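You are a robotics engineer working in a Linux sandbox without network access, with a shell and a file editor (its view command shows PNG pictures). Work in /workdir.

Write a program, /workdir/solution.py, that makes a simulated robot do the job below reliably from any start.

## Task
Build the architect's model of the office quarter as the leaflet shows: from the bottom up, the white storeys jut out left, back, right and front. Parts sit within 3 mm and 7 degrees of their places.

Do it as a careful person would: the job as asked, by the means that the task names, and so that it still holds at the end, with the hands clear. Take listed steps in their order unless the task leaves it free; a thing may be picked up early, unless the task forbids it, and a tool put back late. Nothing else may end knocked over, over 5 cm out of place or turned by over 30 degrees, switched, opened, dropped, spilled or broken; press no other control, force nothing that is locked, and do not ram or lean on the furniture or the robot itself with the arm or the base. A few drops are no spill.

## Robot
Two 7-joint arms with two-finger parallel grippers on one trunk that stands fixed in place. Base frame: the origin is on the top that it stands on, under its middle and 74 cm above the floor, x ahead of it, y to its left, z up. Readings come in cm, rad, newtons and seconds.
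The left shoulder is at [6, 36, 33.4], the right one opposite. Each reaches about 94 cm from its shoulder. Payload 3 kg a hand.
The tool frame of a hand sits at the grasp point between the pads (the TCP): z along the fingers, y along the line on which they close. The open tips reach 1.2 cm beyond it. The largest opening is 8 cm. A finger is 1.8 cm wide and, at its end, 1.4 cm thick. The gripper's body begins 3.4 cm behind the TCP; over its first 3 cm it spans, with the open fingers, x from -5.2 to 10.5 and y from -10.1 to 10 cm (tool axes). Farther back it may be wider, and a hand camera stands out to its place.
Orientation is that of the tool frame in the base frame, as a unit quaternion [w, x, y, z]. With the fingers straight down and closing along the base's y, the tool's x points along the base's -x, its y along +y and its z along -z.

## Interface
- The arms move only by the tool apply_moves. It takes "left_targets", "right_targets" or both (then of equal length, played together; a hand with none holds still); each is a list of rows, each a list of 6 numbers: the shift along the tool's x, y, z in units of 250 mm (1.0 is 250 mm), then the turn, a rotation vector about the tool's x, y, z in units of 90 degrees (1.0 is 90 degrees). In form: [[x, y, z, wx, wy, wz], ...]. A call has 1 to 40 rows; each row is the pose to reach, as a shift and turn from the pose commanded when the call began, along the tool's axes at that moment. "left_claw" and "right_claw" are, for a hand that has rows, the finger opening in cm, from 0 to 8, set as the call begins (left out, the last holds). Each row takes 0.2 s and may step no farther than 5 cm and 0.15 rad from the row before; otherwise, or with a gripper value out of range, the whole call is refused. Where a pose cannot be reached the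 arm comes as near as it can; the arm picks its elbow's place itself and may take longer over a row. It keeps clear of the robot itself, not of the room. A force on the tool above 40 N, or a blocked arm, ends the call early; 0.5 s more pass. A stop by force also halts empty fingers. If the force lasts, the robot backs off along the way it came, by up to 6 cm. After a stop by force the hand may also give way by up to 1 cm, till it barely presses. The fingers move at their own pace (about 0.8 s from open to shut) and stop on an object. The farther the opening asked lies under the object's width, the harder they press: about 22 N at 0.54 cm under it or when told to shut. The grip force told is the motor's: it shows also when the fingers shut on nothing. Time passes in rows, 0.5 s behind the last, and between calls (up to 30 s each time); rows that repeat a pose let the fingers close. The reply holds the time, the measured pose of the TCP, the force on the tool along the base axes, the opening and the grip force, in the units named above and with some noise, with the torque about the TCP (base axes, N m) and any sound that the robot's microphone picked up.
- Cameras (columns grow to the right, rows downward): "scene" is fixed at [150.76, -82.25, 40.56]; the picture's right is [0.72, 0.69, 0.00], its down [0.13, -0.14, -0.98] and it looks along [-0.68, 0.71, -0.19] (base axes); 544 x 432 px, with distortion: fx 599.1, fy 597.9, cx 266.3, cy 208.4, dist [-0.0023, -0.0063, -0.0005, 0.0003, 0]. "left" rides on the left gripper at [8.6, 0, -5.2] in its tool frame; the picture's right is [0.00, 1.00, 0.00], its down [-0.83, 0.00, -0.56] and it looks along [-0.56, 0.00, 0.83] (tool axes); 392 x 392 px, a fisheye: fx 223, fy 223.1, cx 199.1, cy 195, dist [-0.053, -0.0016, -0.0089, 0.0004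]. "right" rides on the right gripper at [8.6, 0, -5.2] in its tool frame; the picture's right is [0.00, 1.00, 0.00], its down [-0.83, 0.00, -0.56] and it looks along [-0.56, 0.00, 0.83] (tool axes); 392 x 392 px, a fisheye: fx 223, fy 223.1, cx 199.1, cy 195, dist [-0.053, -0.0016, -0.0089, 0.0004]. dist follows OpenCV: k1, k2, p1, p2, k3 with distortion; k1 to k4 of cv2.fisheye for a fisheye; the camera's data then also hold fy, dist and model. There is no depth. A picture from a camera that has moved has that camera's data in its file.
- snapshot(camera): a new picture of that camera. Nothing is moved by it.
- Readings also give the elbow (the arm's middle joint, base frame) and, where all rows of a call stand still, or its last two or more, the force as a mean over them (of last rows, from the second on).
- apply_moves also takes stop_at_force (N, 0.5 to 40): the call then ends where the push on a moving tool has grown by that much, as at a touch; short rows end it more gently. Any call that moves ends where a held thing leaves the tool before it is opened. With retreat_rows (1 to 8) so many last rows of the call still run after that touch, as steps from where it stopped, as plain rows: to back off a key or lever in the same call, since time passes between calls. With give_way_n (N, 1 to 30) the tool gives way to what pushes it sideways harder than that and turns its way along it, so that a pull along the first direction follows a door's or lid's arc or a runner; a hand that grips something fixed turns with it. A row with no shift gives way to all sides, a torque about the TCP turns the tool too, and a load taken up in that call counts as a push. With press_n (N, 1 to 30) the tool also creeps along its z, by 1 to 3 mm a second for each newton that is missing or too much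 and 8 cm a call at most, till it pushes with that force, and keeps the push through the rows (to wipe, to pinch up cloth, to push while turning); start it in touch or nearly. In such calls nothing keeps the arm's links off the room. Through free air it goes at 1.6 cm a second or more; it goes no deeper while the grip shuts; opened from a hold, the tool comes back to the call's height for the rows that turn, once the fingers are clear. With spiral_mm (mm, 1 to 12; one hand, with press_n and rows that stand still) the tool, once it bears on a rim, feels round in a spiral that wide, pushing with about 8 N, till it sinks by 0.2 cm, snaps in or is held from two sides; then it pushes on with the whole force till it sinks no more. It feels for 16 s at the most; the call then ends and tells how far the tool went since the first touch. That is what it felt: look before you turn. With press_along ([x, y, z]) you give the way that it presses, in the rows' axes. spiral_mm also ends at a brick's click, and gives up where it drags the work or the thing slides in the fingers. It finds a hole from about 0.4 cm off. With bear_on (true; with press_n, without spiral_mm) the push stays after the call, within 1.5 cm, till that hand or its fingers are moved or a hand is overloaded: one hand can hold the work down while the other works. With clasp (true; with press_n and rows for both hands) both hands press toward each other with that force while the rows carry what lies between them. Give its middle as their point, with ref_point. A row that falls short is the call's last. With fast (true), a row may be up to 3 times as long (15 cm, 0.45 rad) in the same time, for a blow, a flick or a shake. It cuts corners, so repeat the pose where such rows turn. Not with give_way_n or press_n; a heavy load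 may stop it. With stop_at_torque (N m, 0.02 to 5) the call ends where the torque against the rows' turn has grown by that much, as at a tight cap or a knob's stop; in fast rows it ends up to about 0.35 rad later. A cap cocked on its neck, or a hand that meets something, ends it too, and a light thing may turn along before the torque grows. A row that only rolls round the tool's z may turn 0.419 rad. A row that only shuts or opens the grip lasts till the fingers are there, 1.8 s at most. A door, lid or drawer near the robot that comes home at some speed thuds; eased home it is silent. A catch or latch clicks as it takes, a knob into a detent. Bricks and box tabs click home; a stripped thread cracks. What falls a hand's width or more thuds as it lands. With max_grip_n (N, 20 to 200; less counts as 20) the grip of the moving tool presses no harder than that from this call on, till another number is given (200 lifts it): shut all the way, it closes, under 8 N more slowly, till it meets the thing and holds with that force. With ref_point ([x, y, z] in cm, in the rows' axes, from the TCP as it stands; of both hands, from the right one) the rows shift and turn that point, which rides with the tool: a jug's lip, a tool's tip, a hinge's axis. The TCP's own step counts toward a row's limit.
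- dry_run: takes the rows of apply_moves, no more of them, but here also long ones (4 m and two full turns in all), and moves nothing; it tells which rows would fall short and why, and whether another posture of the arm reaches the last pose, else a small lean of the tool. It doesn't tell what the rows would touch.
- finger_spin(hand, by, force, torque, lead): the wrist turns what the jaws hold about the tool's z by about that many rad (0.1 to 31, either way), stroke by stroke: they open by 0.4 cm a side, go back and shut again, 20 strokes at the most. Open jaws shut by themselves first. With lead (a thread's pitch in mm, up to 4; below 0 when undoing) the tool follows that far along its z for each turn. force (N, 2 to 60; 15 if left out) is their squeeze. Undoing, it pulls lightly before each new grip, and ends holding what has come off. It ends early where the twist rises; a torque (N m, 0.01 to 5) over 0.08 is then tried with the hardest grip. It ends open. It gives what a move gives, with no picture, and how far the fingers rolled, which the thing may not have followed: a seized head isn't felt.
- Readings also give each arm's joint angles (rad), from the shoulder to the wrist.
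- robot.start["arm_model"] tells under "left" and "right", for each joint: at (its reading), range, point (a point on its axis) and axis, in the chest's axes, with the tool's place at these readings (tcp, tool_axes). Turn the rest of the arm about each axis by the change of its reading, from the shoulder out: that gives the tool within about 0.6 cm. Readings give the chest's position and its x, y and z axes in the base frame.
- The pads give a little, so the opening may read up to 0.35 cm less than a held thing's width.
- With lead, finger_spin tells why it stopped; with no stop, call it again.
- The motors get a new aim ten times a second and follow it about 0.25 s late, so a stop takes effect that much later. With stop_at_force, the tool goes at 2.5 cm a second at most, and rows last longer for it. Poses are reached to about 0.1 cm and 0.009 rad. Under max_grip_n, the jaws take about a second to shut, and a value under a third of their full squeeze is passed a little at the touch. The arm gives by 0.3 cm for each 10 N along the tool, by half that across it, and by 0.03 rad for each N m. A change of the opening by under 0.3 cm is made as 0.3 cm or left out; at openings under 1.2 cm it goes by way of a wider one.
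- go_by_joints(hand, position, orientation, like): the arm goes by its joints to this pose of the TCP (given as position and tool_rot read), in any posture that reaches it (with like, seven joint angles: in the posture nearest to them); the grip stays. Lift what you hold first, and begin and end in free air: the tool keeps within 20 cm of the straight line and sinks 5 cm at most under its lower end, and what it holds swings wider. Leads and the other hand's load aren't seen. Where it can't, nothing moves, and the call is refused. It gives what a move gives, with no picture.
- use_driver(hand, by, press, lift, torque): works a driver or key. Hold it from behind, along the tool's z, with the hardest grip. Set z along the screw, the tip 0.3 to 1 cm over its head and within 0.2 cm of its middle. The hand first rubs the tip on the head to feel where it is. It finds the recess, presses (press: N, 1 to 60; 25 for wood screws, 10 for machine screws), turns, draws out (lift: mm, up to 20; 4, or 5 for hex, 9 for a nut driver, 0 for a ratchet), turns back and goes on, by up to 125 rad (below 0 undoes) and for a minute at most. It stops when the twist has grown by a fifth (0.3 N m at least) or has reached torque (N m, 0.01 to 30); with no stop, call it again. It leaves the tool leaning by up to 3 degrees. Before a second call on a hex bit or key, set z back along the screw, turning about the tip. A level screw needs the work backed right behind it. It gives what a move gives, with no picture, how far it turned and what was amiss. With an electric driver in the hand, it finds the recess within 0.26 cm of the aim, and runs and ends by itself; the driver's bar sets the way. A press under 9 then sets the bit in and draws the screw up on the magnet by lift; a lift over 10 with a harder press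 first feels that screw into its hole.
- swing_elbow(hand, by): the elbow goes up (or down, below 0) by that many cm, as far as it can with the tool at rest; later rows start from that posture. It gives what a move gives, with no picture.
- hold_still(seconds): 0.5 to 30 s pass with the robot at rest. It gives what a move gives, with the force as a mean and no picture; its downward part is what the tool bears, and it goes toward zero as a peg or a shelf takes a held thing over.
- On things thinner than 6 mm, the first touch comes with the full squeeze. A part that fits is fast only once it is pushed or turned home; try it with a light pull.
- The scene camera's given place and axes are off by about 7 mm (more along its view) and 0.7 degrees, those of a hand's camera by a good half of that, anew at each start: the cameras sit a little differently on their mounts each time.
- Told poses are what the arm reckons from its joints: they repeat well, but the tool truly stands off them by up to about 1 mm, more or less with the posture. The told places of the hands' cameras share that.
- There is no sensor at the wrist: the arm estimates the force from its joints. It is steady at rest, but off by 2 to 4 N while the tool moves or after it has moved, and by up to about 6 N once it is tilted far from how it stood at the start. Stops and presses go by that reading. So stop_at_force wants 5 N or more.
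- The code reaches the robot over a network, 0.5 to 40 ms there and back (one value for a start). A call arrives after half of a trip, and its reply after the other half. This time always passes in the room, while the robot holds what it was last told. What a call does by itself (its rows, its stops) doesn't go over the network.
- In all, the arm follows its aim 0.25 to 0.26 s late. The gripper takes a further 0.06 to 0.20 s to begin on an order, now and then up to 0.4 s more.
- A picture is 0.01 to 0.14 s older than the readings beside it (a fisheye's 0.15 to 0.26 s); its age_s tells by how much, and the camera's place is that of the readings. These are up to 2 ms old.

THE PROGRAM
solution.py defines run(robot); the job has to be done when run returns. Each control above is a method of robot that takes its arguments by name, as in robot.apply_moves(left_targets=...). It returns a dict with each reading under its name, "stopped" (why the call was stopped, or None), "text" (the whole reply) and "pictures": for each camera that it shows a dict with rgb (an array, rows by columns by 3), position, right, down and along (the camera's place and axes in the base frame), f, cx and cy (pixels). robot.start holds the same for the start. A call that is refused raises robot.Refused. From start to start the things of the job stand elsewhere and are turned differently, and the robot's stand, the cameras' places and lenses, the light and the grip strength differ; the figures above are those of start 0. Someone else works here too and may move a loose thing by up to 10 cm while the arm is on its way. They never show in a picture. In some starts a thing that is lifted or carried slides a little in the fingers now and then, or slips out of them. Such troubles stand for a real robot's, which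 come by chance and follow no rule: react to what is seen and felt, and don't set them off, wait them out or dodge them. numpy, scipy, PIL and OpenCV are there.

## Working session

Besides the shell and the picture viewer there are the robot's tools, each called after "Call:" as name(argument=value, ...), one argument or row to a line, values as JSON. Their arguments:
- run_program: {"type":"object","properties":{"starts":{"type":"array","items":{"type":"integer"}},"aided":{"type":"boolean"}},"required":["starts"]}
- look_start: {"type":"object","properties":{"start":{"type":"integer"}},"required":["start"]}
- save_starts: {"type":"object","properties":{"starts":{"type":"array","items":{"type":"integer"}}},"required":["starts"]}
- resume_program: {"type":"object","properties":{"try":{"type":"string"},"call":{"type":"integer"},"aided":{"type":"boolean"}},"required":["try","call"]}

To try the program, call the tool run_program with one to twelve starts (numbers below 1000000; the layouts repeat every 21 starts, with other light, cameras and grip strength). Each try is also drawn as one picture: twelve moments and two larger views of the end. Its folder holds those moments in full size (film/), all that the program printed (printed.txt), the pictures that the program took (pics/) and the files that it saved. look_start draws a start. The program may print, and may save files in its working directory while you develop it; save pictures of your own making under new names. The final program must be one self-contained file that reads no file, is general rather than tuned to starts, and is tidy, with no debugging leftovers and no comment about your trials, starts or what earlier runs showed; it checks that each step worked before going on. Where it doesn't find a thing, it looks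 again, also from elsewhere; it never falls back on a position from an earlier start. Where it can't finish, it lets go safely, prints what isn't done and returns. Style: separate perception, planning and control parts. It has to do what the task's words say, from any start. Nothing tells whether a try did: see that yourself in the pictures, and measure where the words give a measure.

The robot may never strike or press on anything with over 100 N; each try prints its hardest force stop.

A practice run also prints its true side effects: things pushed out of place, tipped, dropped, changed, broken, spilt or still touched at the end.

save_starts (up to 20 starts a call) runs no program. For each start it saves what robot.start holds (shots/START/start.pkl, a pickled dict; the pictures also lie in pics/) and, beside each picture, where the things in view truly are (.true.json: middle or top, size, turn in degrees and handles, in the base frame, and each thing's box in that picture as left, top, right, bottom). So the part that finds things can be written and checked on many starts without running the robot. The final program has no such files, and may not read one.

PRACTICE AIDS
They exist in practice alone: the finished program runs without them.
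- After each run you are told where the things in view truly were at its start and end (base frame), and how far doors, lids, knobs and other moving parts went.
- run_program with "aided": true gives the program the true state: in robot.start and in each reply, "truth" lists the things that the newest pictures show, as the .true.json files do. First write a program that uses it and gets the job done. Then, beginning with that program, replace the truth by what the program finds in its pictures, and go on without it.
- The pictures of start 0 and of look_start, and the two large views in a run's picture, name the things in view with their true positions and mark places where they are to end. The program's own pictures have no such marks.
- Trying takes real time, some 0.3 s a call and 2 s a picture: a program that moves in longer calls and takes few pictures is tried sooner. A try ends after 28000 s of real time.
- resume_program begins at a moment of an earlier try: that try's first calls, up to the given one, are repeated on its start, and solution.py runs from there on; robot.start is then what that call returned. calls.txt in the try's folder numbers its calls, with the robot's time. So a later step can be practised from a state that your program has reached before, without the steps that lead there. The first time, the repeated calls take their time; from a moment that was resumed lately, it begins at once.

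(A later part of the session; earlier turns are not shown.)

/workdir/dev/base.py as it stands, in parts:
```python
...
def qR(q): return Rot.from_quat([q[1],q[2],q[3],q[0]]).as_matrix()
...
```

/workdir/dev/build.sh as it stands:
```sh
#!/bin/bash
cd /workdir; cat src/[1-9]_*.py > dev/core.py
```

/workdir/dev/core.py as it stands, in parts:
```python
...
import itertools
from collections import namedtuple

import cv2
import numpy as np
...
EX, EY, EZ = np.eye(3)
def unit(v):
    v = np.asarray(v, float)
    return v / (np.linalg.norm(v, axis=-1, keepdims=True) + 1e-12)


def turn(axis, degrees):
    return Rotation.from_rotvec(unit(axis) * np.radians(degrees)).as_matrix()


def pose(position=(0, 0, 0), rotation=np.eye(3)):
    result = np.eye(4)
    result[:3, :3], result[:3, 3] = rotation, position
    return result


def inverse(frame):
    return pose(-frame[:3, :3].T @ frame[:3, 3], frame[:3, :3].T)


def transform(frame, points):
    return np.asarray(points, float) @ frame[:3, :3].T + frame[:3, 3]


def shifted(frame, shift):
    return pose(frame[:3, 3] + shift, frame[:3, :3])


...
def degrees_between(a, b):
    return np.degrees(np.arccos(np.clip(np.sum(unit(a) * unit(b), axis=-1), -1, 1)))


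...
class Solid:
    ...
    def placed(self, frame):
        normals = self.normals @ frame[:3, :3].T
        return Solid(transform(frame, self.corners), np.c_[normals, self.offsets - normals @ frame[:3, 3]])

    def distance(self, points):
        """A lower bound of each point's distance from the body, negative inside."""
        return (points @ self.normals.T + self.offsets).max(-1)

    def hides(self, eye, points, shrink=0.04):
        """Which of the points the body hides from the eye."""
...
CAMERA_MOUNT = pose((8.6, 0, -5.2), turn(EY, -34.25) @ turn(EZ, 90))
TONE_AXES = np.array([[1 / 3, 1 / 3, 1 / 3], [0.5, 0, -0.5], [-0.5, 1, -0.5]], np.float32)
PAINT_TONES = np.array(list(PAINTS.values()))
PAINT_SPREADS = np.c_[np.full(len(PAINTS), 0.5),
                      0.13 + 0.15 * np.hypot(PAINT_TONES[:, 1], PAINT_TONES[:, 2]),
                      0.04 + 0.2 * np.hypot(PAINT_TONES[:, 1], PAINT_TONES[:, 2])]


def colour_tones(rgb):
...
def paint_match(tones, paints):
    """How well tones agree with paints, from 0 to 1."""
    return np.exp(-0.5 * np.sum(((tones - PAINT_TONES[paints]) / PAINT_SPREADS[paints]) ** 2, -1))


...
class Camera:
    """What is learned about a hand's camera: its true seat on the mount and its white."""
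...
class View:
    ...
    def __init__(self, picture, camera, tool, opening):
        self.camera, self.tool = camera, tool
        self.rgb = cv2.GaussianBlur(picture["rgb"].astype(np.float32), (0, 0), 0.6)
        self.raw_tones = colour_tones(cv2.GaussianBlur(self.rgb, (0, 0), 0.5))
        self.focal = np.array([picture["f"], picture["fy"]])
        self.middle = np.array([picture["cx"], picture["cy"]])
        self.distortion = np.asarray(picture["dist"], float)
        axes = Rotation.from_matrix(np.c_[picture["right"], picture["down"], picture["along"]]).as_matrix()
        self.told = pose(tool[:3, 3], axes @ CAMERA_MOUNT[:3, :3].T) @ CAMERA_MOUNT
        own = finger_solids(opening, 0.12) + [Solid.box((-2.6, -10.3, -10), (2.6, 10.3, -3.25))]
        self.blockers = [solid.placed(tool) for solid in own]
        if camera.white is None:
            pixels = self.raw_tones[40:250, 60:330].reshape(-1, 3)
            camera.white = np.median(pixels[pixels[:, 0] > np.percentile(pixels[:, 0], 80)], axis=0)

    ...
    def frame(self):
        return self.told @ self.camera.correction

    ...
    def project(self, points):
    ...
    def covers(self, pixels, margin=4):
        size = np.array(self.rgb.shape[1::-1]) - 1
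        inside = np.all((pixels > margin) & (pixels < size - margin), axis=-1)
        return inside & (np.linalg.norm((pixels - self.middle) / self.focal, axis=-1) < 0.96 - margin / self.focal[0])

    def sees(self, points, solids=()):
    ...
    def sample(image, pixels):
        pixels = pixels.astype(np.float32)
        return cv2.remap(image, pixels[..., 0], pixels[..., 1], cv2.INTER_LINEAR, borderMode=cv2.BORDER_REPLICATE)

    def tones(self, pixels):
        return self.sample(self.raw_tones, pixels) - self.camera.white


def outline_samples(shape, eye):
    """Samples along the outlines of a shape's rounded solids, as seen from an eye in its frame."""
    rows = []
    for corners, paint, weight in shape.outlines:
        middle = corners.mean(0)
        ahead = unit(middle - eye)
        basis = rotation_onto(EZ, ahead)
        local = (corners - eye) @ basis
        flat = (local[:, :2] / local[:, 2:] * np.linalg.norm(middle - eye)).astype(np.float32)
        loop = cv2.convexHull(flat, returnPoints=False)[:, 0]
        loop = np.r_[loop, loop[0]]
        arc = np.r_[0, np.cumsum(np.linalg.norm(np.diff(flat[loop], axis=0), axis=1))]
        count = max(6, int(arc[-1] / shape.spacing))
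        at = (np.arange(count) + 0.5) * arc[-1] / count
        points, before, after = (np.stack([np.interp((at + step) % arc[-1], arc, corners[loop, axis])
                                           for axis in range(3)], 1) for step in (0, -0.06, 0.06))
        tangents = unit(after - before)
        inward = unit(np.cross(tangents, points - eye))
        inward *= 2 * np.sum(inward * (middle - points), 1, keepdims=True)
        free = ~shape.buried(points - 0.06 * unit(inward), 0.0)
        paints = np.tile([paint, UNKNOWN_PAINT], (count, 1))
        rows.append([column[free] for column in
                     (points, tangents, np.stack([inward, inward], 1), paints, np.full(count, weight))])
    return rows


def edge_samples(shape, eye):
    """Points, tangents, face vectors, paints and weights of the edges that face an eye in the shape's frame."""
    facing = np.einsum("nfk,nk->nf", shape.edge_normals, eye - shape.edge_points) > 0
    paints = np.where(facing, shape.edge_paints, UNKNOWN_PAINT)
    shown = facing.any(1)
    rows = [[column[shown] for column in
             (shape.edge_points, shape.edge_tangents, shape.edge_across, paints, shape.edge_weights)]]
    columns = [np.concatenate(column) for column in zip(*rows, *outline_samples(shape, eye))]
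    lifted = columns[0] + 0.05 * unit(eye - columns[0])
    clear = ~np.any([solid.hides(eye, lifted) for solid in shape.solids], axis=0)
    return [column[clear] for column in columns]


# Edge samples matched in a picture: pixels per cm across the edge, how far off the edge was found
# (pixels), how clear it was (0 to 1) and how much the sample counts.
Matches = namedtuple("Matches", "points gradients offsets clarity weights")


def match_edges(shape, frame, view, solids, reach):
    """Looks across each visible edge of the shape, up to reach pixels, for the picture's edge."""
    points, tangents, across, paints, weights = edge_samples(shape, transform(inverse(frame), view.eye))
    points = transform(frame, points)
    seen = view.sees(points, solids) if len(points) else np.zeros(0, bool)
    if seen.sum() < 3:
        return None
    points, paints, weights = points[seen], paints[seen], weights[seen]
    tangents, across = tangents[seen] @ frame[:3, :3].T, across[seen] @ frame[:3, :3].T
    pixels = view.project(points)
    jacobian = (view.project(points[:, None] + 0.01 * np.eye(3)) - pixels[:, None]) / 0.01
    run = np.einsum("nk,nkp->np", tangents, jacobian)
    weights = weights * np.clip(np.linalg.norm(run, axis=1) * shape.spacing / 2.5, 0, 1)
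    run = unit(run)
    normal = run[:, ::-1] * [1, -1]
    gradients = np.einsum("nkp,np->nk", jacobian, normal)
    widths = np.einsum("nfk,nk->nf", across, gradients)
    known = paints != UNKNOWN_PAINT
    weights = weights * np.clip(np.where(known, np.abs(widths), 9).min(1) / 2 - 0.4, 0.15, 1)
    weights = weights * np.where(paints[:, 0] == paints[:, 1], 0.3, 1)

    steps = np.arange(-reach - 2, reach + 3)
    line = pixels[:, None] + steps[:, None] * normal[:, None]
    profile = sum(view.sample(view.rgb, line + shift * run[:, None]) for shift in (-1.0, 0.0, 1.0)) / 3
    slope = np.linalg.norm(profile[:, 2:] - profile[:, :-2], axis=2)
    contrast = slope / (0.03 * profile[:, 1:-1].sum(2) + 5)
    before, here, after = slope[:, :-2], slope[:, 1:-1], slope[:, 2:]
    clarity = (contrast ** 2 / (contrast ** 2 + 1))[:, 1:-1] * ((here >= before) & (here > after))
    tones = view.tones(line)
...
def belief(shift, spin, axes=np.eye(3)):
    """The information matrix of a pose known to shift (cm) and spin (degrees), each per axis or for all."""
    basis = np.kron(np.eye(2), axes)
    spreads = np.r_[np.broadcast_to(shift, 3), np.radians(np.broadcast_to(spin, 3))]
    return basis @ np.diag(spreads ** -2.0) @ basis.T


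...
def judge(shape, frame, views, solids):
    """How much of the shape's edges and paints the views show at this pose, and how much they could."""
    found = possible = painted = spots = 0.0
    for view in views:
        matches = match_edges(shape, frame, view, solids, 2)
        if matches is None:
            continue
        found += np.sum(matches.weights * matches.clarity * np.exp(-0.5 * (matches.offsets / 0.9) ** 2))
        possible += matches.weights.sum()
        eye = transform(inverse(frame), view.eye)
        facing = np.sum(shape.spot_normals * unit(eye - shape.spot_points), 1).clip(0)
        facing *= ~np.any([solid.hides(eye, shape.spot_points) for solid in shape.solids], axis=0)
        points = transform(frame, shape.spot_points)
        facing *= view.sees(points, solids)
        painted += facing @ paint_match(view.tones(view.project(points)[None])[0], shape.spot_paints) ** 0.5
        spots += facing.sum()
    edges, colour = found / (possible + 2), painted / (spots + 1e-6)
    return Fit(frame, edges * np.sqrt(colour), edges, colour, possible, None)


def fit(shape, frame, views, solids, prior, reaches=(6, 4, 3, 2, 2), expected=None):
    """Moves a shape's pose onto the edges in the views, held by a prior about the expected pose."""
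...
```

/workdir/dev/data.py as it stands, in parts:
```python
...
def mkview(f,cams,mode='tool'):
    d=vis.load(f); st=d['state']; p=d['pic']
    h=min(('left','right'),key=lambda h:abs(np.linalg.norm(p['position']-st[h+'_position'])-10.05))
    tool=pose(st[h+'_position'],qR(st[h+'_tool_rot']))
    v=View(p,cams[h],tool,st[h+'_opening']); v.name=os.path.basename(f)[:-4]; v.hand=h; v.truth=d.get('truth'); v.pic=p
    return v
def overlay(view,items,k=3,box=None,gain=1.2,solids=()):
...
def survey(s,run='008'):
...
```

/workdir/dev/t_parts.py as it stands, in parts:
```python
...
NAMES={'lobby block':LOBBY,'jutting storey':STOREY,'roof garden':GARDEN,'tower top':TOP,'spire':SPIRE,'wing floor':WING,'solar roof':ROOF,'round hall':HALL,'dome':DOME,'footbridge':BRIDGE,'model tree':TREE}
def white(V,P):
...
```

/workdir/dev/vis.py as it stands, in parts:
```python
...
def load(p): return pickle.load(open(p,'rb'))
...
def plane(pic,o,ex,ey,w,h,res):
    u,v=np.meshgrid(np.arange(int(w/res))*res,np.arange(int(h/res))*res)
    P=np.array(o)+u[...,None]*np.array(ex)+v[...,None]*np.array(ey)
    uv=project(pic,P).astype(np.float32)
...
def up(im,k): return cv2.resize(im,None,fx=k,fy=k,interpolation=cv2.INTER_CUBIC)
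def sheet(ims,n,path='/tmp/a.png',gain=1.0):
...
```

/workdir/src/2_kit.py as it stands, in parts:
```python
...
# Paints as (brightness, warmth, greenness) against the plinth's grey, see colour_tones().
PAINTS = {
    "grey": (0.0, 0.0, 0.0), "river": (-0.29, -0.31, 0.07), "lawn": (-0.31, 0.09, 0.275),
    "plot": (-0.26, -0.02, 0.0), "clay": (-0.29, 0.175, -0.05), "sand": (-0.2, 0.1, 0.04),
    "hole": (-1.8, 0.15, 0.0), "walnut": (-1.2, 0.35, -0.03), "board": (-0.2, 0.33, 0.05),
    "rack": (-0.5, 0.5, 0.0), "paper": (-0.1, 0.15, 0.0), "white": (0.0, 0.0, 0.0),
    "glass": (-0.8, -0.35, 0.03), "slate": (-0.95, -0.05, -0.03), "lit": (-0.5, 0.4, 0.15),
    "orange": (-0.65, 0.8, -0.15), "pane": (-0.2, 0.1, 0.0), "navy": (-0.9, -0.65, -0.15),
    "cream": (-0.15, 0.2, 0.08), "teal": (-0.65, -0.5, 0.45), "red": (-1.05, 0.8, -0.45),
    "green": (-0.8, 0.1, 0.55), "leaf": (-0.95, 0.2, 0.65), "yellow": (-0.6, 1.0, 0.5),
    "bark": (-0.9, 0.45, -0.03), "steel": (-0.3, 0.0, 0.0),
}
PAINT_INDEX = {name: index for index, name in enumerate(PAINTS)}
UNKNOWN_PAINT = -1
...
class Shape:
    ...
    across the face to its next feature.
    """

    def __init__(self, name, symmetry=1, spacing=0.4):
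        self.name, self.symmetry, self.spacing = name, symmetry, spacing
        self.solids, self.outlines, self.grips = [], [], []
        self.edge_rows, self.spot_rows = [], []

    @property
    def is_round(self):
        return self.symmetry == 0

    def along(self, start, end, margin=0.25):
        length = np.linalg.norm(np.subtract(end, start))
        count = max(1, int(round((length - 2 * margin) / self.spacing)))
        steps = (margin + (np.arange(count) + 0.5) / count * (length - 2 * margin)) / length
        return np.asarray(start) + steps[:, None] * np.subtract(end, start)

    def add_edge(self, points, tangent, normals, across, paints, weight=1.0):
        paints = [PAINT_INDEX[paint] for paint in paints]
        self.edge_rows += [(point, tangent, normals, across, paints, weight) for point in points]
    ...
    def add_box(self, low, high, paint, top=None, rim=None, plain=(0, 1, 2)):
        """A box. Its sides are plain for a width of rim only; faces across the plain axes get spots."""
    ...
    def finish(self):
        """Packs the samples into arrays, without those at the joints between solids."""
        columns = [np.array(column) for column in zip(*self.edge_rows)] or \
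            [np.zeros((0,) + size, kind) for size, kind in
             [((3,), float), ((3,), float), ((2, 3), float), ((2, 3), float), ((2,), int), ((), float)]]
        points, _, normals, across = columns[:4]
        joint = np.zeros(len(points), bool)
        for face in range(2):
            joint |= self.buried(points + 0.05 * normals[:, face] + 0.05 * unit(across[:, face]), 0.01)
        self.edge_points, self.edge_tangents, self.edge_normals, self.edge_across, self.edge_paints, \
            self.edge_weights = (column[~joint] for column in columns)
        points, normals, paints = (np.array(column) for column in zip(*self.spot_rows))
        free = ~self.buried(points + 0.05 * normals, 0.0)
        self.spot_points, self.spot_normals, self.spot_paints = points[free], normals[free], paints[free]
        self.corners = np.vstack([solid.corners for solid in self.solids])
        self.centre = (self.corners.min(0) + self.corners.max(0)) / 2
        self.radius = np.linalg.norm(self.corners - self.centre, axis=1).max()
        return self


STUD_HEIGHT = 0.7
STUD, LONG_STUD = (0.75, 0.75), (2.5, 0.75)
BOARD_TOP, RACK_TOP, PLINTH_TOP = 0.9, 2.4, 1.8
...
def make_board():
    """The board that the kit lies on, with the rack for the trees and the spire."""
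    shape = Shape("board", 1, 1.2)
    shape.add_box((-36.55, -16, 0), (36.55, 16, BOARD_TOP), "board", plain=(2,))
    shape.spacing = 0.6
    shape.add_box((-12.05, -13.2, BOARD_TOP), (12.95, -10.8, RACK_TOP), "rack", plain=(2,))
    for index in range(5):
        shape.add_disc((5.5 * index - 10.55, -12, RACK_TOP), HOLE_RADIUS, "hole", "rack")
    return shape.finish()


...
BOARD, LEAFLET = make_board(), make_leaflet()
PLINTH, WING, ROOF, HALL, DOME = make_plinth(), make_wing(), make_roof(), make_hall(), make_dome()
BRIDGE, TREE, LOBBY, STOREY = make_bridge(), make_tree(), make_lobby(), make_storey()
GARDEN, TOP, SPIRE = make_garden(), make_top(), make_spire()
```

View /tmp/a.png

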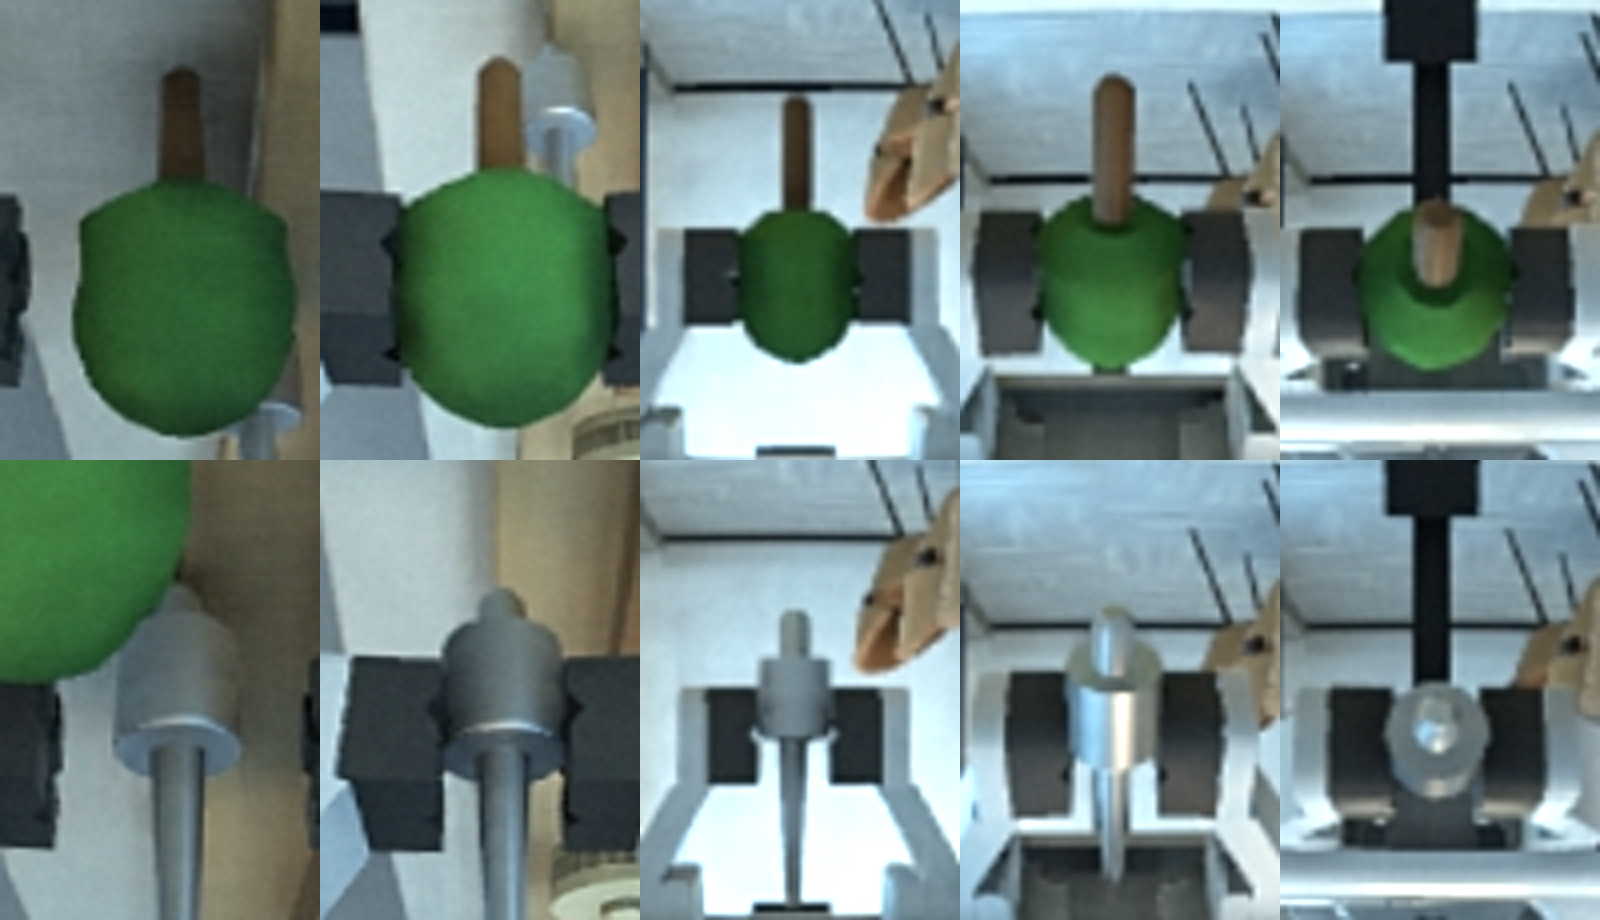

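```bash
cd /workdir; python - <<'E'
s=open('src/2_kit.py').read()
a=s.index('PAINTS = {'); b=s.index('PAINT_INDEX =')
s=s[:a]+'''PAINTS = {
    "grey": (0.0, 0.0, 0.0), "river": (-0.29, -0.31, 0.07), "lawn": (-0.31, 0.09, 0.275),
    "plot": (-0.26, -0.02, 0.0), "clay": (-0.29, 0.175, -0.05), "sand": (-0.2, 0.06, 0.03),
    "hole": (-1.8, 0.1, 0.0), "walnut": (-1.2, 0.2, -0.02), "board": (-0.35, 0.15, 0.026),
    "rack": (-0.7, 0.25, 0.02), "paper": (-0.25, 0.075, 0.0), "white": (-0.1, -0.01, 0.0),
    "glass": (-1.0, -0.13, 0.02), "slate": (-1.05, -0.055, -0.034), "lit": (-0.8, 0.3, 0.1),
    "orange": (-0.9, 0.45, -0.11), "pane": (-0.6, 0.1, 0.0), "navy": (-0.95, -0.32, -0.09),
    "cream": (-0.35, 0.085, 0.046), "teal": (-0.8, -0.28, 0.31), "red": (-1.1, 0.46, -0.4),
    "green": (-0.85, 0.07, 0.39), "leaf": (-0.95, 0.04, 0.51), "yellow": (-0.65, 0.49, 0.33),
    "bark": (-1.0, 0.25, 0.0), "steel": (-0.5, 0.02, -0.005),
}
'''+s[b:]
s=s.replace("shape.add_box((-36.55, -16, 0), (36.55, 16, BOARD_TOP)","shape.add_box((-36.55, -15.95, 0), (36.75, 15.95, BOARD_TOP)")
s=s.replace('''        self.radius = np.linalg.norm(self.corners - self.centre, axis=1).max()
        return self
''','''        self.radius = np.linalg.norm(self.corners - self.centre, axis=1).max()
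        self.anchor = self.solids[0].centre
        self.main_paint = np.bincount(self.spot_paints).argmax()
        return self
''')
open('src/2_kit.py','w').write(s)

s=open('src/3_perception.py').read()
s=s.replace('''                      0.13 + 0.15 * np.hypot(PAINT_TONES[:, 1], PAINT_TONES[:, 2]),
                      0.04 + 0.2 * np.hypot(PAINT_TONES[:, 1], PAINT_TONES[:, 2])]''','''                      0.07 + 0.15 * np.hypot(PAINT_TONES[:, 1], PAINT_TONES[:, 2]),
                      0.022 + 0.15 * np.hypot(PAINT_TONES[:, 1], PAINT_TONES[:, 2])]''')
s=s.replace('''    def tones(self, pixels):
        return self.sample(self.raw_tones, pixels) - self.camera.white
''','''    def tones(self, pixels):
        return self.sample(self.raw_tones, pixels) - self.camera.white

    @cached_property
    def edge_field(self):
        """Edge clarity per pixel, and the cosine and sine of twice the edge normal's angle."""
        dx, dy = (cv2.Sobel(self.rgb, -1, *order, ksize=1) for order in ((1, 0), (0, 1)))
        xx, yy, xy = (dx * dx).sum(2), (dy * dy).sum(2), (dx * dy).sum(2)
        square = (xx + yy) / (0.03 * self.rgb.sum(2) + 5) ** 2
        return square / (square + 1), (xx - yy) / (xx + yy + 1e-6), 2 * xy / (xx + yy + 1e-6)

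    @cached_property
    def edge_maps(self):
        """How clear an edge lies near each pixel, for each of several directions."""
        clarity, cosine, sine = self.edge_field
        maps = [clarity * (cosine * np.cos(angle) + sine * np.sin(angle)).clip(0) ** 2
                for angle in np.arange(EDGE_DIRECTIONS, dtype=np.float32) * 2 * np.pi / EDGE_DIRECTIONS]
        return np.array([255 * cv2.GaussianBlur(cv2.dilate(m, np.ones((2, 2))), (0, 0), 1.0) for m in maps], np.uint8)

    def paint_map(self, paint):
        if paint not in self.paint_maps:
            self.paint_maps[paint] = (255 * np.sqrt(paint_match(self.raw_tones - self.camera.white, paint))).astype(np.uint8)
        return self.paint_maps[paint]

    def seed_map(self, shape):
        """High where the shape's paint is ringed by edges of all directions."""
        blur = 5 * shape.solids[0].radius
        clarity, cosine, sine = self.edge_field
        clarity, cosine, sine = (cv2.GaussianBlur(clarity * part, (0, 0), blur) for part in (1, cosine, sine))
        paint = cv2.GaussianBlur((self.paint_map(shape.main_paint) / np.float32(255)) ** 2, (0, 0), blur / 2)
        return paint * np.sqrt((clarity - np.hypot(cosine, sine) - 0.02).clip(0))
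''')
s=s.replace('''        self.blockers = [solid.placed(tool) for solid in own]
''','''        self.blockers = [solid.placed(tool) for solid in own]
        self.paint_maps = {}
''')
s=s.replace('''TONE_AXES =''','''EDGE_DIRECTIONS = 8
FOCAL_LENGTH = 223
TONE_AXES =''',1)
s=s.replace('PAINT_TONES = np.array(list(PAINTS.values()))','PAINT_TONES = np.array(list(PAINTS.values()), np.float32)').replace('PAINT_TONES[:, 2])]\n\n','PAINT_TONES[:, 2])].astype(np.float32)\n\n')
a=s.index('def edge_samples'); b=s.index('# Edge samples matched')
s=s[:a]+'''def edge_samples(shape, eye):
    """Points, tangents, face vectors, paints and weights of the edges that face an eye in the shape's frame.

    Edges count less where they are foreshortened, crowded by the next one or alike on both sides.
    """
    facing = np.einsum("nfk,nk->nf", shape.edge_normals, eye - shape.edge_points) > 0
    paints = np.where(facing, shape.edge_paints, UNKNOWN_PAINT)
    shown = facing.any(1)
    rows = [[column[shown] for column in
             (shape.edge_points, shape.edge_tangents, shape.edge_across, paints, shape.edge_weights)]]
    columns = [np.concatenate(column) for column in zip(*rows, *outline_samples(shape, eye))]
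    lifted = columns[0] + 0.05 * unit(eye - columns[0])
    clear = ~np.any([solid.hides(eye, lifted) for solid in shape.solids], axis=0)
    points, tangents, across, paints, weights = (column[clear] for column in columns)
    scale = FOCAL_LENGTH / np.linalg.norm(points - eye, axis=1)
    aside = np.cross(tangents, unit(points - eye))
    widths = np.abs(np.einsum("nfk,nk->nf", across, unit(aside))) * scale[:, None]
    weights = weights * np.clip(np.linalg.norm(aside, axis=1) * scale * shape.spacing / 2.5, 0, 1)
    weights *= np.clip(np.where(paints != UNKNOWN_PAINT, widths, 9).min(1) / 2 - 0.4, 0.15, 1)
    weights *= np.where(paints[:, 0] == paints[:, 1], 0.3, 1)
    return points, tangents, across, paints, weights


def spot_weights(shape, eye):
    """How squarely each painted spot faces an eye in the shape's frame."""
    facing = np.sum(shape.spot_normals * unit(eye - shape.spot_points), 1).clip(0)
    return facing * ~np.any([solid.hides(eye, shape.spot_points) for solid in shape.solids], axis=0)


'''+s[b:]
s=s.replace('''    run = np.einsum("nk,nkp->np", tangents, jacobian)
    weights = weights * np.clip(np.linalg.norm(run, axis=1) * shape.spacing / 2.5, 0, 1)
    run = unit(run)
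''','''    run = unit(np.einsum("nk,nkp->np", tangents, jacobian))
''').replace('''    weights = weights * np.clip(np.where(known, np.abs(widths), 9).min(1) / 2 - 0.4, 0.15, 1)
    weights = weights * np.where(paints[:, 0] == paints[:, 1], 0.3, 1)
''','')
s=s.replace('''        eye = transform(inverse(frame), view.eye)
        facing = np.sum(shape.spot_normals * unit(eye - shape.spot_points), 1).clip(0)
        facing *= ~np.any([solid.hides(eye, shape.spot_points) for solid in shape.solids], axis=0)
        points = transform(frame, shape.spot_points)
        facing *= view.sees(points, solids)
''','''        points = transform(frame, shape.spot_points)
        facing = spot_weights(shape, transform(inverse(frame), view.eye)) * view.sees(points, solids)
''')
s+='''

def draw(weights, count):
    """Indices of count samples, spread over the weights."""
    total = np.cumsum(weights + 1e-9)
    return np.searchsorted(total, (np.arange(count) + 0.5) / count * total[-1])


@lru_cache(maxsize=None)
def template(shape, direction):
    """A fixed number of edge points, tangents, spots and paints, as seen from a direction in the shape's frame."""
    eye = shape.anchor + unit(direction) * (20 + shape.radius)
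    points, tangents, _, _, weights = edge_samples(shape, eye)
    edges, spots = draw(weights, 48 + 4 * int(shape.radius)), draw(spot_weights(shape, eye), 16 + 2 * int(shape.radius))
    return points[edges] - shape.anchor, tangents[edges], shape.spot_points[spots] - shape.anchor, shape.spot_paints[spots]


def rate_poses(shape, rotations, anchors, views):
    """Rough scores, by rotation and anchor place, of the shape in the views. The places lie close together."""
    middle = anchors.mean(0)
    edges = colour = 0.0
    for view in views:
        directions = np.rint(4 * unit(view.eye - middle) @ rotations).astype(int)
        points, tangents, spots, paints = map(np.array, zip(*(template(shape, tuple(d)) for d in directions.tolist())))
        points, tangents, spots = (vectors @ rotations.transpose(0, 2, 1) for vectors in (points, tangents, spots))
        pixels = view.project(middle + points)
        run = view.project(middle + points + 0.05 * tangents) - pixels
        layers = np.rint(np.arctan2(-run[..., 0], run[..., 1]) / np.pi * EDGE_DIRECTIONS).astype(int) % EDGE_DIRECTIONS
        height, width = view.rgb.shape[:2]
        shifts = np.rint(view.project(anchors) - view.project(middle)).astype(int) @ [1, width]

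        def mean_of(maps, layers, pixels):
            shown = view.covers(pixels, 10)
            index = np.where(shown, layers * height * width + np.rint(pixels).astype(int) @ [1, width], 0)
            values = maps.take(index[..., None] + shifts, mode="clip").astype(np.float32)
            return np.einsum("rm,rmn->rn", (shown / (shown.sum(1, keepdims=True) + 5) / 255).astype(np.float32), values)

        used, paint_layers = np.unique(paints, return_inverse=True)
        edges = edges + mean_of(view.edge_maps, layers, pixels)
        colour = colour + mean_of(np.array([view.paint_map(paint) for paint in used]),
                                  paint_layers.reshape(paints.shape), view.project(middle + spots))
    return edges * colour / len(views) ** 2


def grid(middle, reach, step):
    """Points on a level square about a middle."""
    steps = np.arange(-int(reach / step + 0.5), int(reach / step + 0.5) + 1) * step
    return np.array([(x, y, 0) for x in steps for y in steps]) + middle


def best_poses(shape, rotations, middles, reach, step, views):
    """For each rotation the best score and anchor place, out of squares of places about the middles."""
    squares = [grid(middle, reach, step) for middle in middles]
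    scores = np.hstack([rate_poses(shape, rotations, square, views) for square in squares])
    return scores.max(1), np.vstack(squares)[scores.argmax(1)]


def anchored(shape, anchor, rotation):
    return pose(anchor - rotation @ shape.anchor, rotation)


def yaws(step, start=0.0, end=360.0):
    return np.array([turn(EZ, yaw) for yaw in np.arange(start, end, step)])


@lru_cache(maxsize=None)
def rest_rotations(shape):
    """Rotations in which a part may lie about: on any face or, if it is round, with its axis any way."""
    step = np.degrees(0.6 / shape.radius)
    if shape.is_round:
        step *= 1 if shape.is_peg else 2
        return np.vstack([yaws(step / max(np.sin(np.radians(lean)), 0.01)) @ turn(EX, lean)
                          for lean in np.arange(0, 181, 15 if shape.is_peg else 30)])
    faces = [np.eye(3), turn(EX, 180), turn(EX, 90), turn(EY, 90), turn(EY, -90)][:4 if shape.symmetry < 4 else 3]
    return np.vstack([yaws(step, end=360 / (shape.symmetry if index < 2 else 1)) @ face for index, face in enumerate(faces)])


def lookalikes(shape, frame):
    """The poses that leave the shape's main body where it is but its studs and sockets elsewhere."""
    if shape.is_round:
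        turns = [turn(EX, 180)]
    else:
        turns = [turn(EX, 180)] + [turn(EY, 180), turn(EZ, 180)] * (shape.symmetry == 1)
    return [frame @ anchored(shape, shape.anchor, rotation) for rotation in turns]


def best_views(views, point, solids, count):
    """The nearest views that show a point, from places that are not all alike."""
    views = [view for view in views if view.covers(view.project(point), 25) and view.sees(point[None], solids)[0]]
    chosen = []
    while views and len(chosen) < count:
        def cost(view):
            ray = view.eye - point
            alike = max([np.exp(-degrees_between(ray, other.eye - point) / 12) for other in chosen], default=0)
            return np.linalg.norm(ray) * (1 + alike) / max(unit(ray)[2], 0.1)
        chosen.append(min(views, key=cost))
        views.remove(chosen[-1])
    return chosen


LEANS = np.array([np.eye(3)] + [turn((np.cos(a), np.sin(a), 0), lean) for lean, count in ((8, 6), (16, 10), (24, 12))
                                for a in np.arange(count) * 2 * np.pi / count])
LOOSE = belief(0.7, 12)


def examine(shape, seed, views, solids):
    """The best pose of a part whose anchor lies near a seed point."""
    views = best_views(views, seed + EZ, solids, 4)
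    if len(views) < 2:
        return None
    rotations = rest_rotations(shape)
    scores, anchors = best_poses(shape, rotations, [seed + EZ * z for z in (-0.9, 0, 0.9)], 1.5, 0.3, views[:3])
    fits = []
    while len(fits) < 3 and scores.max() > 0.06 and (not fits or scores.max() > 0.8 * first):
        index = scores.argmax()
        first = first if fits else scores[index]
        turned = np.vstack([LEANS @ turn(EZ, yaw) @ rotations[index] for yaw in (-5, 0, 5)])
        fine, places = best_poses(shape, turned, [anchors[index] + EZ * z for z in (-0.6, -0.3, 0, 0.3, 0.6)], 0.45, 0.15, views)
        fits.append(fit(shape, anchored(shape, places[fine.argmax()], turned[fine.argmax()]), views, solids, LOOSE, (4, 3, 2, 2)))
        alike = rotations[:, :, 2] @ rotations[index, :, 2] > 0.8
        if not shape.is_round:
            alike = np.abs(np.einsum("rij,ij->rj", rotations, rotations[index])).min(1) > 0.9
        scores[alike] = 0
    if not fits:
        return None
    best = max(fits, key=lambda found: found.score)
    flipped = [fit(shape, frame, views, solids, LOOSE, (2,)) for frame in lookalikes(shape, best.frame)]
    return max([best, *flipped], key=lambda found: found.score)


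def overlapping(shape, frame, solids):
    """Whether the core of a part would lie inside other things."""
    core = transform(frame, shape.anchor + 0.45 * (np.r_[shape.solids[0].corners, [shape.anchor]] - shape.anchor))
    return core[:, 2].min() < -0.1 or any(solid.distance(core).min() < -0.1 for solid in solids)


class Search:
    """Looks for parts at the points of a space, in a set of views."""

    def __init__(self, views, points):
        self.views, self.points = views, points
        self.sights = []
        for view in views:
            near = np.flatnonzero(unit(view.eye - points)[:, 2] > 0.7)
            near = near[view.sees(points[near])]
            weights = np.linalg.norm(points[near] - view.eye, axis=1) ** -4.0
            self.sights.append((near, np.rint(view.project(points[near])).astype(int), weights))

    def promise(self, shape):
        total, weight = np.zeros((2, len(self.points)))
        for view, (near, pixels, weights) in zip(self.views, self.sights):
            total[near] += weights * view.seed_map(shape)[pixels[:, 1], pixels[:, 0]]
            weight[near] += weights
        return total / (weight + 40.0 ** -4)

    def find(self, shape, count, solids):
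        """The best poses of up to count parts of a kind, outside of the solids of what is known."""
        promise = self.promise(shape)
        index = np.flatnonzero(promise > 0.25 * promise.max())
        promise, points = promise[index], self.points[index]
        for solid in solids:
            promise[solid.distance(points) < 0.3] = 0
        found = []
        for _ in range(12 + 6 * count):
            if len(points) == 0 or promise.max() <= 0 or sum(result.score > SURE for result in found) >= count:
                break
            seed = points[promise.argmax()]
            promise[np.abs(points - seed).max(1) < 1.6] = 0
            result = examine(shape, seed, self.views, solids)
            if DEBUG: print('   ', shape.name, seed, result and '%s %.2f %.2f %.2f' % (transform(result.frame, shape.centre), result.score, result.edges, result.colour))
            if result and result.score > DOUBTFUL and not overlapping(shape, result.frame, solids):
                found.append(result)
                if result.score > SURE:
                    promise[shape.solids[0].distance(transform(inverse(result.frame), points)) < 1.0] = 0
        kept = []
        for result in sorted(found, key=lambda result: -result.score):
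            if not overlapping(shape, result.frame, [solid.placed(other.frame) for other in kept for solid in shape.solids]):
                kept.append(result)
        return kept[:count]


SURE, DOUBTFUL = 0.4, 0.2
DEBUG = False
'''
open('src/3_perception.py','w').write(s)
s=open('src/1_geometry.py').read()
s=s.replace("from collections import namedtuple\n","from collections import namedtuple\nfrom functools import cached_property, lru_cache\n")
open('src/1_geometry.py','w').write(s)
s=open('src/2_kit.py').read()
s=s.replace('''    def along(self''','''    @property
    def is_peg(self):
        return self.is_round and np.ptp(self.corners[:, 2]) > np.ptp(self.corners[:, 0])

    def along(self''')
open('src/2_kit.py','w').write(s)
E
dev/build.sh; cd dev; cat > t_find.py <<'E'
from data import *
import core
from t_parts import white,NAMES
KIT=[(WING,2),(ROOF,1),(DOME,1),(BRIDGE,1),(TOP,1),(GARDEN,1),(TREE,4),(LOBBY,1),(HALL,1),(STOREY,4),(SPIRE,1)]
B0={0:(53.5,12.35,90),7:(53.5,12.35,90),8:(48.6,18,90),10:(53.5,13,90),15:(54.7,10.5,93),16:(52.8,15,90)}
core.DEBUG=len(sys.argv)>2
for s in eval(sys.argv[1]):
    V,T,P,cams=survey(s); white(V,P); b=B0[s]
    B=pose((b[0],b[1],0),turn(EZ,b[2]))
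    sol=[x.placed(P) for x in PLINTH.solids]+[x.placed(B) for x in BOARD.solids]
    t0=time.time()
    pts=transform(B,np.array(list(itertools.product(np.arange(-48,48,.75),np.arange(-24,26,.75),np.arange(.9,5,.9)))))
    S=Search(V,pts); print(s,'%.1f'%(time.time()-t0)); items=[]
    for sh,n in KIT:
        t0=time.time(); R=S.find(sh,n,sol); line=''
        for r in R:
            c=transform(r.frame,sh.centre); tt=min([t for t in T if NAMES.get(t['name']) is sh],key=lambda t:np.linalg.norm(c-t['centre']),default=None)
            tilt=degrees_between(r.frame[:3,2],EZ); yaw=np.degrees(np.arctan2(r.frame[1,0],r.frame[0,0]))
            line+=' | %.2f t%.0f'%(r.score,tilt)
            if tt and (sh is not TREE or np.linalg.norm(c-tt['centre'])<1.5): line+=' (%d) d%.2f y%.0f'%(tt['tilt'],np.linalg.norm(c-tt['centre']),(yaw-tt['yaw']+180/(sh.symmetry or 1e9))%(360/(sh.symmetry or 1e9))-180/(sh.symmetry or 1e9))
            sol+=[x.placed(r.frame) for x in sh.solids]; items.append((sh,r.frame))
        print('  %-12s %.1fs %d/%d'%(sh.name,time.time()-t0,len(R),n),line)
    pickle.dump([(sh.name,f) for sh,f in items],open(f'/tmp/found{s}.pkl','wb'))
E
python t_find.py [0] d
```

```text
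0 0.4
    wing floor [69.25 44.6   1.8 ] [67.227 45.132  2.308] 0.48 0.49 0.98
    wing floor [58.   45.35  2.7 ] [57.045 47.147  2.299] 0.44 0.45 0.98
  wing floor   2.4s 2/2  | 0.48 t0 (0) d0.07 y-0 | 0.44 t1 (0) d0.07 y-0
    solar roof [49.   43.85  1.8 ] [49.115 43.218  1.554] 0.51 0.57 0.81
  solar roof   1.5s 1/1  | 0.51 t4 (0) d0.20 y-0
    dome [57.25 30.35  1.8 ] [57.323 30.746  2.449] 0.57 0.61 0.87
  dome         1.3s 1/1  | 0.57 t23 (0) d0.34 y-0
    footbridge [43.  41.6  3.6] [42.118 39.646  2.359] 0.47 0.51 0.83
  footbridge   1.3s 1/1  | 0.47 t4 (0) d0.26 y0
    tower top [ 37.   -14.65   3.6 ] [ 36.821 -15.046   1.971] 0.37 0.40 0.82
    tower top [ 36.25 -15.4    0.9 ] [ 36.816 -15.048   1.964] 0.37 0.40 0.82
    tower top [ 36.25 -16.9    2.7 ] [ 36.816 -15.048   1.964] 0.37 0.40 0.82
    tower top [ 37.  -16.9   4.5] [ 36.822 -15.045   1.975] 0.37 0.40 0.82
    tower top [ 37.   -13.15   1.8 ] [ 36.819 -15.045   1.97 ] 0.37 0.40 0.82
    tower top [ 38.5 -15.4   1.8] [ 36.613 -15.249   1.821] 0.33 0.37 0.80
    tower top [ 37.  -12.4   4.5] [ 36.826 -14.852   2.203] 0.28 0.32 0.79
    tower top [ 34.75 -14.65   2.7 ] [ 36.816 -15.045   1.958] 0.37 0.41 0.81
    tower top [29.5  30.35  4.5 ] [30.252 30.082  4.221] 0.06 0.12 0.24
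    tower top [ 36.25 -17.65   0.9 ] [ 36.699 -15.62    1.19 ] 0.30 0.34 0.81
    tower top [ 39.25 -16.15   4.5 ] [ 36.894 -14.757   2.411] 0.25 0.28 0.80
  tower top    3.9s 1/1  | 0.37 t21 (21) d0.07 y3
    roof garden [49.   -7.15  1.8 ] [48.735 -7.234  1.396] 0.58 0.61 0.92
  roof garden  1.4s 1/1  | 0.58 t179 (0) d0.71 y0
    tree [62.5  12.35  2.7 ] [61.514 12.768  2.096] 0.45 0.49 0.87
    tree [70.  11.6  3.6] [69.97  11.557  2.589] 0.58 0.66 0.77
    tree [ 55.75 -24.4    3.6 ] [ 55.532 -24.633   2.619] 0.58 0.67 0.74
    tree [71.5  16.85  0.9 ] [70.936 15.678  1.176] 0.51 0.58 0.77
  tree         2.9s 4/4  | 0.58 t2 | 0.58 t1 (0) d0.13 y0 | 0.51 t88 | 0.45 t85
    lobby block [66.25 -5.65  2.7 ] [65.927 -5.854  1.652] 0.47 0.49 0.91
  lobby block  1.3s 1/1  | 0.47 t180 (0) d0.75 y-0
    round hall [66.25 34.1   2.7 ] [65.815 33.431  2.416] 0.57 0.59 0.93
  round hall   1.5s 1/1  | 0.57 t3 (0) d0.07 y0
    storey [57.25 -8.65  3.6 ] [57.022 -7.137  2.551] 0.52 0.54 0.93
    storey [ 65.5  -20.65   2.7 ] [ 65.499 -18.462   2.583] 0.54 0.56 0.95
    storey [ 65.5  -20.65   4.5 ] [ 65.579 -18.935   2.205] 0.29 0.29 0.94
    storey [ 55.75 -16.15   2.7 ] [ 57.323 -16.084   1.847] 0.52 0.54 0.93
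    storey [ 49.75 -20.65   2.7 ] [ 49.292 -18.444   2.515] 0.48 0.50 0.92
  storey       3.7s 4/4  | 0.54 t3 (0) d0.10 y-0 | 0.52 t3 (0) d0.07 y0 | 0.52 t178 (0) d0.65 y0 | 0.48 t1 (0) d0.10 y-0
    spire [70.   4.1  3.6] [69.568  3.622  4.324] 0.30 0.32 0.87
    spire [33.25  4.85  3.6 ] [32.68   3.663  2.099] 0.29 0.33 0.79
    spire [28.75  5.6   4.5 ] [28.907  4.349  5.6  ] 0.23 0.26 0.78
    spire [70.    3.35  1.8 ] [70.161  3.789  1.617] 0.30 0.32 0.86
    spire [28.    1.85  3.6 ] [28.127  3.076  4.088] 0.23 0.25 0.83
    spire [32.5  4.1  1.8] [32.666  4.041  2.226] 0.32 0.36 0.81
    spire [46.   7.1  4.5] [45.084  6.226  2.142] 0.40 0.42 0.89
    spire [31.  14.6  4.5] [31.425 16.495  5.045] 0.23 0.27 0.72
    spire [28.    7.85  4.5 ] [30.541  8.411  5.793] 0.28 0.32 0.78
    spire [31.   16.85  4.5 ] [30.339 17.146  3.805] 0.25 0.28 0.82
    spire [35.5   0.35  0.9 ] [34.895  3.487  0.299] 0.25 0.27 0.84
    spire [31.75 41.6   0.9 ] [32.463 38.775  0.104] 0.29 0.31 0.92
    spire [34.   8.6  0.9] [34.849  5.636  1.504] 0.29 0.31 0.87
    spire [29.5  15.35  2.7 ] [30.311 15.332  4.026] 0.27 0.31 0.76
    spire [ 37.   -17.65   1.8 ] [ 37.329 -19.809   1.16 ] 0.25 0.28 0.79
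    spire [34.75  8.6   2.7 ] [34.854  5.537  1.468] 0.29 0.31 0.86
    spire [70.75 13.1   1.8 ] [72.125 14.009  0.159] 0.22 0.23 0.86
    spire [31.75 37.1   0.9 ] [32.137 36.983 -0.025] 0.31 0.32 0.89
  spire        12.2s 1/1  | 0.32 t158 (0) d37.24 y-0
```

```bash
cd /workdir/dev; cat > t_m.py <<'E'
from data import *
from t_parts import NAMES
# side views of held parts, rectified onto the plane through the TCP
ims=[]
for n in ('dome','model tree','spire','round hall','footbridge'):
    d=vis.load('../runs/007_start39/%s_0.pkl'%n); p=d['pic']; st=d['state']
    h=max(('left','right'),key=lambda h:np.linalg.norm(p['position']-st[h+'_position']))
    R=qR(st[h+'_tool_rot']); o=np.array(st[h+'_position'])
    print(n,R.T@(p['position']-o),st[h+'_opening'])
    im=vis.plane(p,o-3*R[:,1]-4*R[:,2],R[:,1],R[:,2],6,8.4,.0125*1.6).copy()
    for k in range(9): cv2.line(im,(0,k*50),(300,k*50),(255,0,0),1)
    for k in range(7): cv2.line(im,(k*50,0),(k*50,420),(255,0,0),1)
    ims.append(im)
for n in ('solar roof','footbridge','lobby block','round hall','tower top'):
    d=vis.load('../runs/007_start39/%s_open.pkl'%n); p=d['pic']
    ims.append(vis.up(p['rgb'][60:330,100:300],1.5))
vis.sheet(ims,5,gain=1.4)
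E
python t_m.py
```

```text
dome [-16.621  -0.107   0.353] 4.78
model tree [-16.56   0.2    0.49] 2.18
spire [-16.682   0.267   0.619] 1.3
round hall [-16.499   0.043   0.593] 4.99
footbridge [-16.391   0.016   0.404] 1.99
```

View /tmp/a.png

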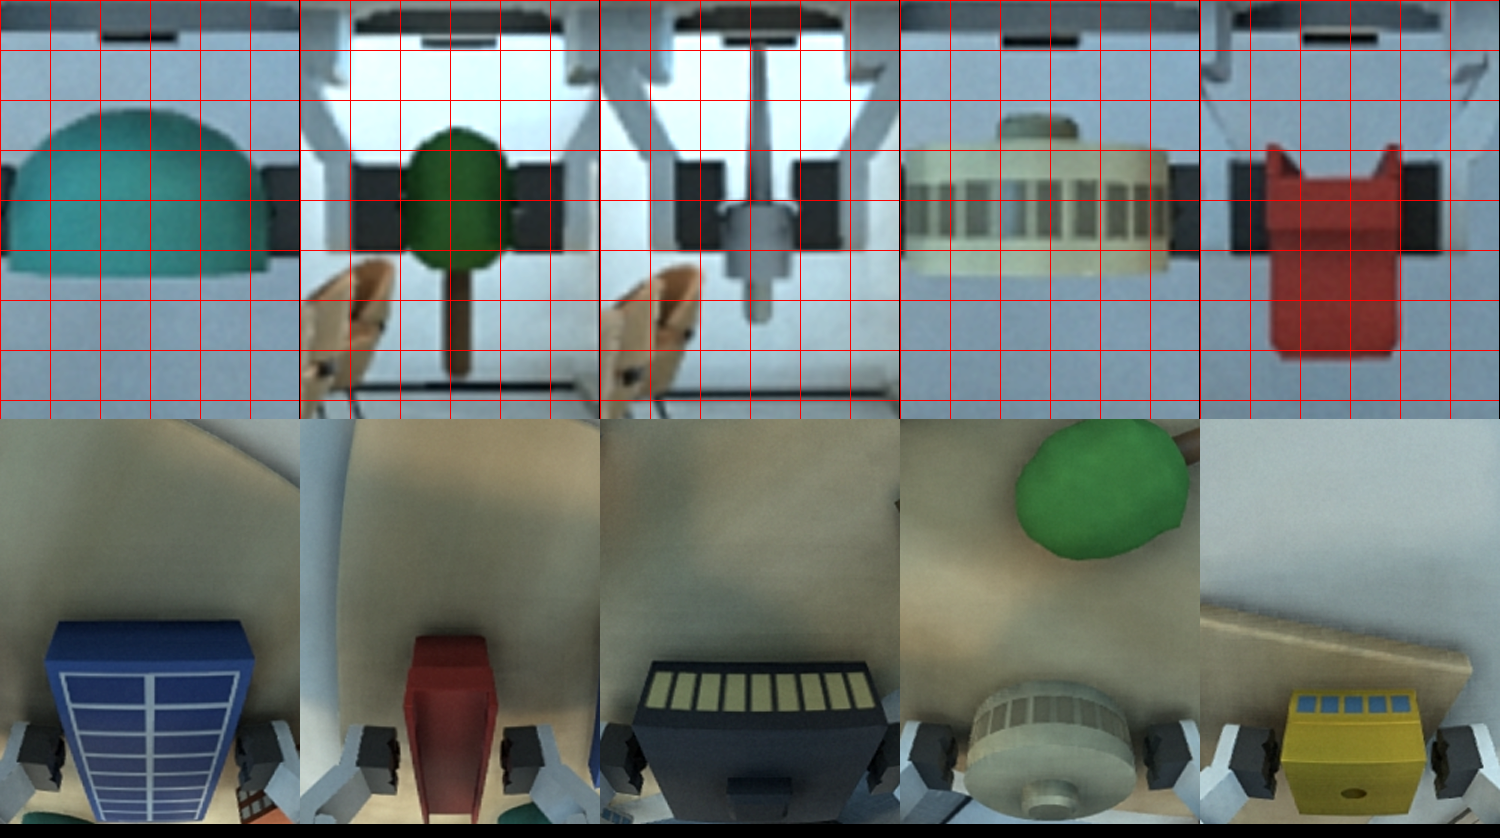

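```bash
cd /workdir/dev; cat > t_m.py <<'E'
from data import *
from t_parts import NAMES
cams={'left':Camera(),'right':Camera()}
def close(n,k='open'):
    v=mkview('../runs/007_start39/%s_%s.pkl'%(n,k),cams); sh=NAMES[n]
    a=mkview('../runs/007_start39/%s_above.pkl'%n,cams)
    t=min([t for t in a.truth if t['name']==n],key=lambda t:np.linalg.norm(v.tool[:2,3]-t['centre'][:2]))
    R=turn(EZ,t['yaw']); f=pose(t['centre']-R@sh.centre,R)
    v.camera.white=np.array([5.0,-.04,.02],np.float32)
    best=max((fit(sh,shifted(f,d),[v],[],belief(.5,3),(12,8,6,4,3,2,2)) for d in grid(np.zeros(3),.4,.4)),key=lambda r:r.score)
    return sh,best.frame,v,best
def rect(v,f,o,ex,ey,w,h,res=.0125):
    u,t=np.meshgrid(np.arange(int(w/res))*res,np.arange(int(h/res))*res)
    G=transform(f,np.array(o)+u[...,None]*np.array(ex)+t[...,None]*np.array(ey))
    im=v.sample(v.pic['rgb'],v.project(G)).copy()
    for k in range(int(w*2)+1): cv2.line(im,(k*40,0),(k*40,8 if k%2 else 16),(255,0,0),1)
    for k in range(int(h*2)+1): cv2.line(im,(0,k*40),(8 if k%2 else 16,k*40),(255,0,0),1)
    return im
if __name__=='__main__':
  ims=[]
  for n in ('solar roof','lobby block','jutting storey','wing floor','tower top','footbridge'):
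    sh,f,v,r=close(n); print(n,r.score,r.edges)
    ims.append(overlay(v,[(sh,f)],k=2,gain=1.5)[200:640,160:640])
    e=transform(inverse(f),v.eye); ax=np.argmax(abs(e[:2])); sg=np.sign(e[ax]); o=np.zeros(3); c=sh.solids[0].corners; o[ax]=c[:,ax].max() if sg>0 else c[:,ax].min(); o[1-ax]=-3
    if n in('solar roof','footbridge'): ims.append(rect(v,f,(sg*5,-3,1.5 if n[0]=='s' else 3.3),EY,-sg*EX,6,5.5))
    else: ims.append(rect(v,f,o-.5*EZ,np.eye(3)[1-ax],EZ,6,3.5))
  vis.sheet(ims,4,gain=1.2)
E
python t_m.py
```

```text
solar roof 0.5509496962138335 0.6531406726382644
lobby block 0.21969221602999778 0.28894591072709985
jutting storey 0.31345044884026 0.44129418830133815
wing floor 0.4642036083992407 0.5356128020698161
tower top 0.6371858659956461 0.7144338858654784
footbridge 0.2963812484617879 0.40715169663809286
```

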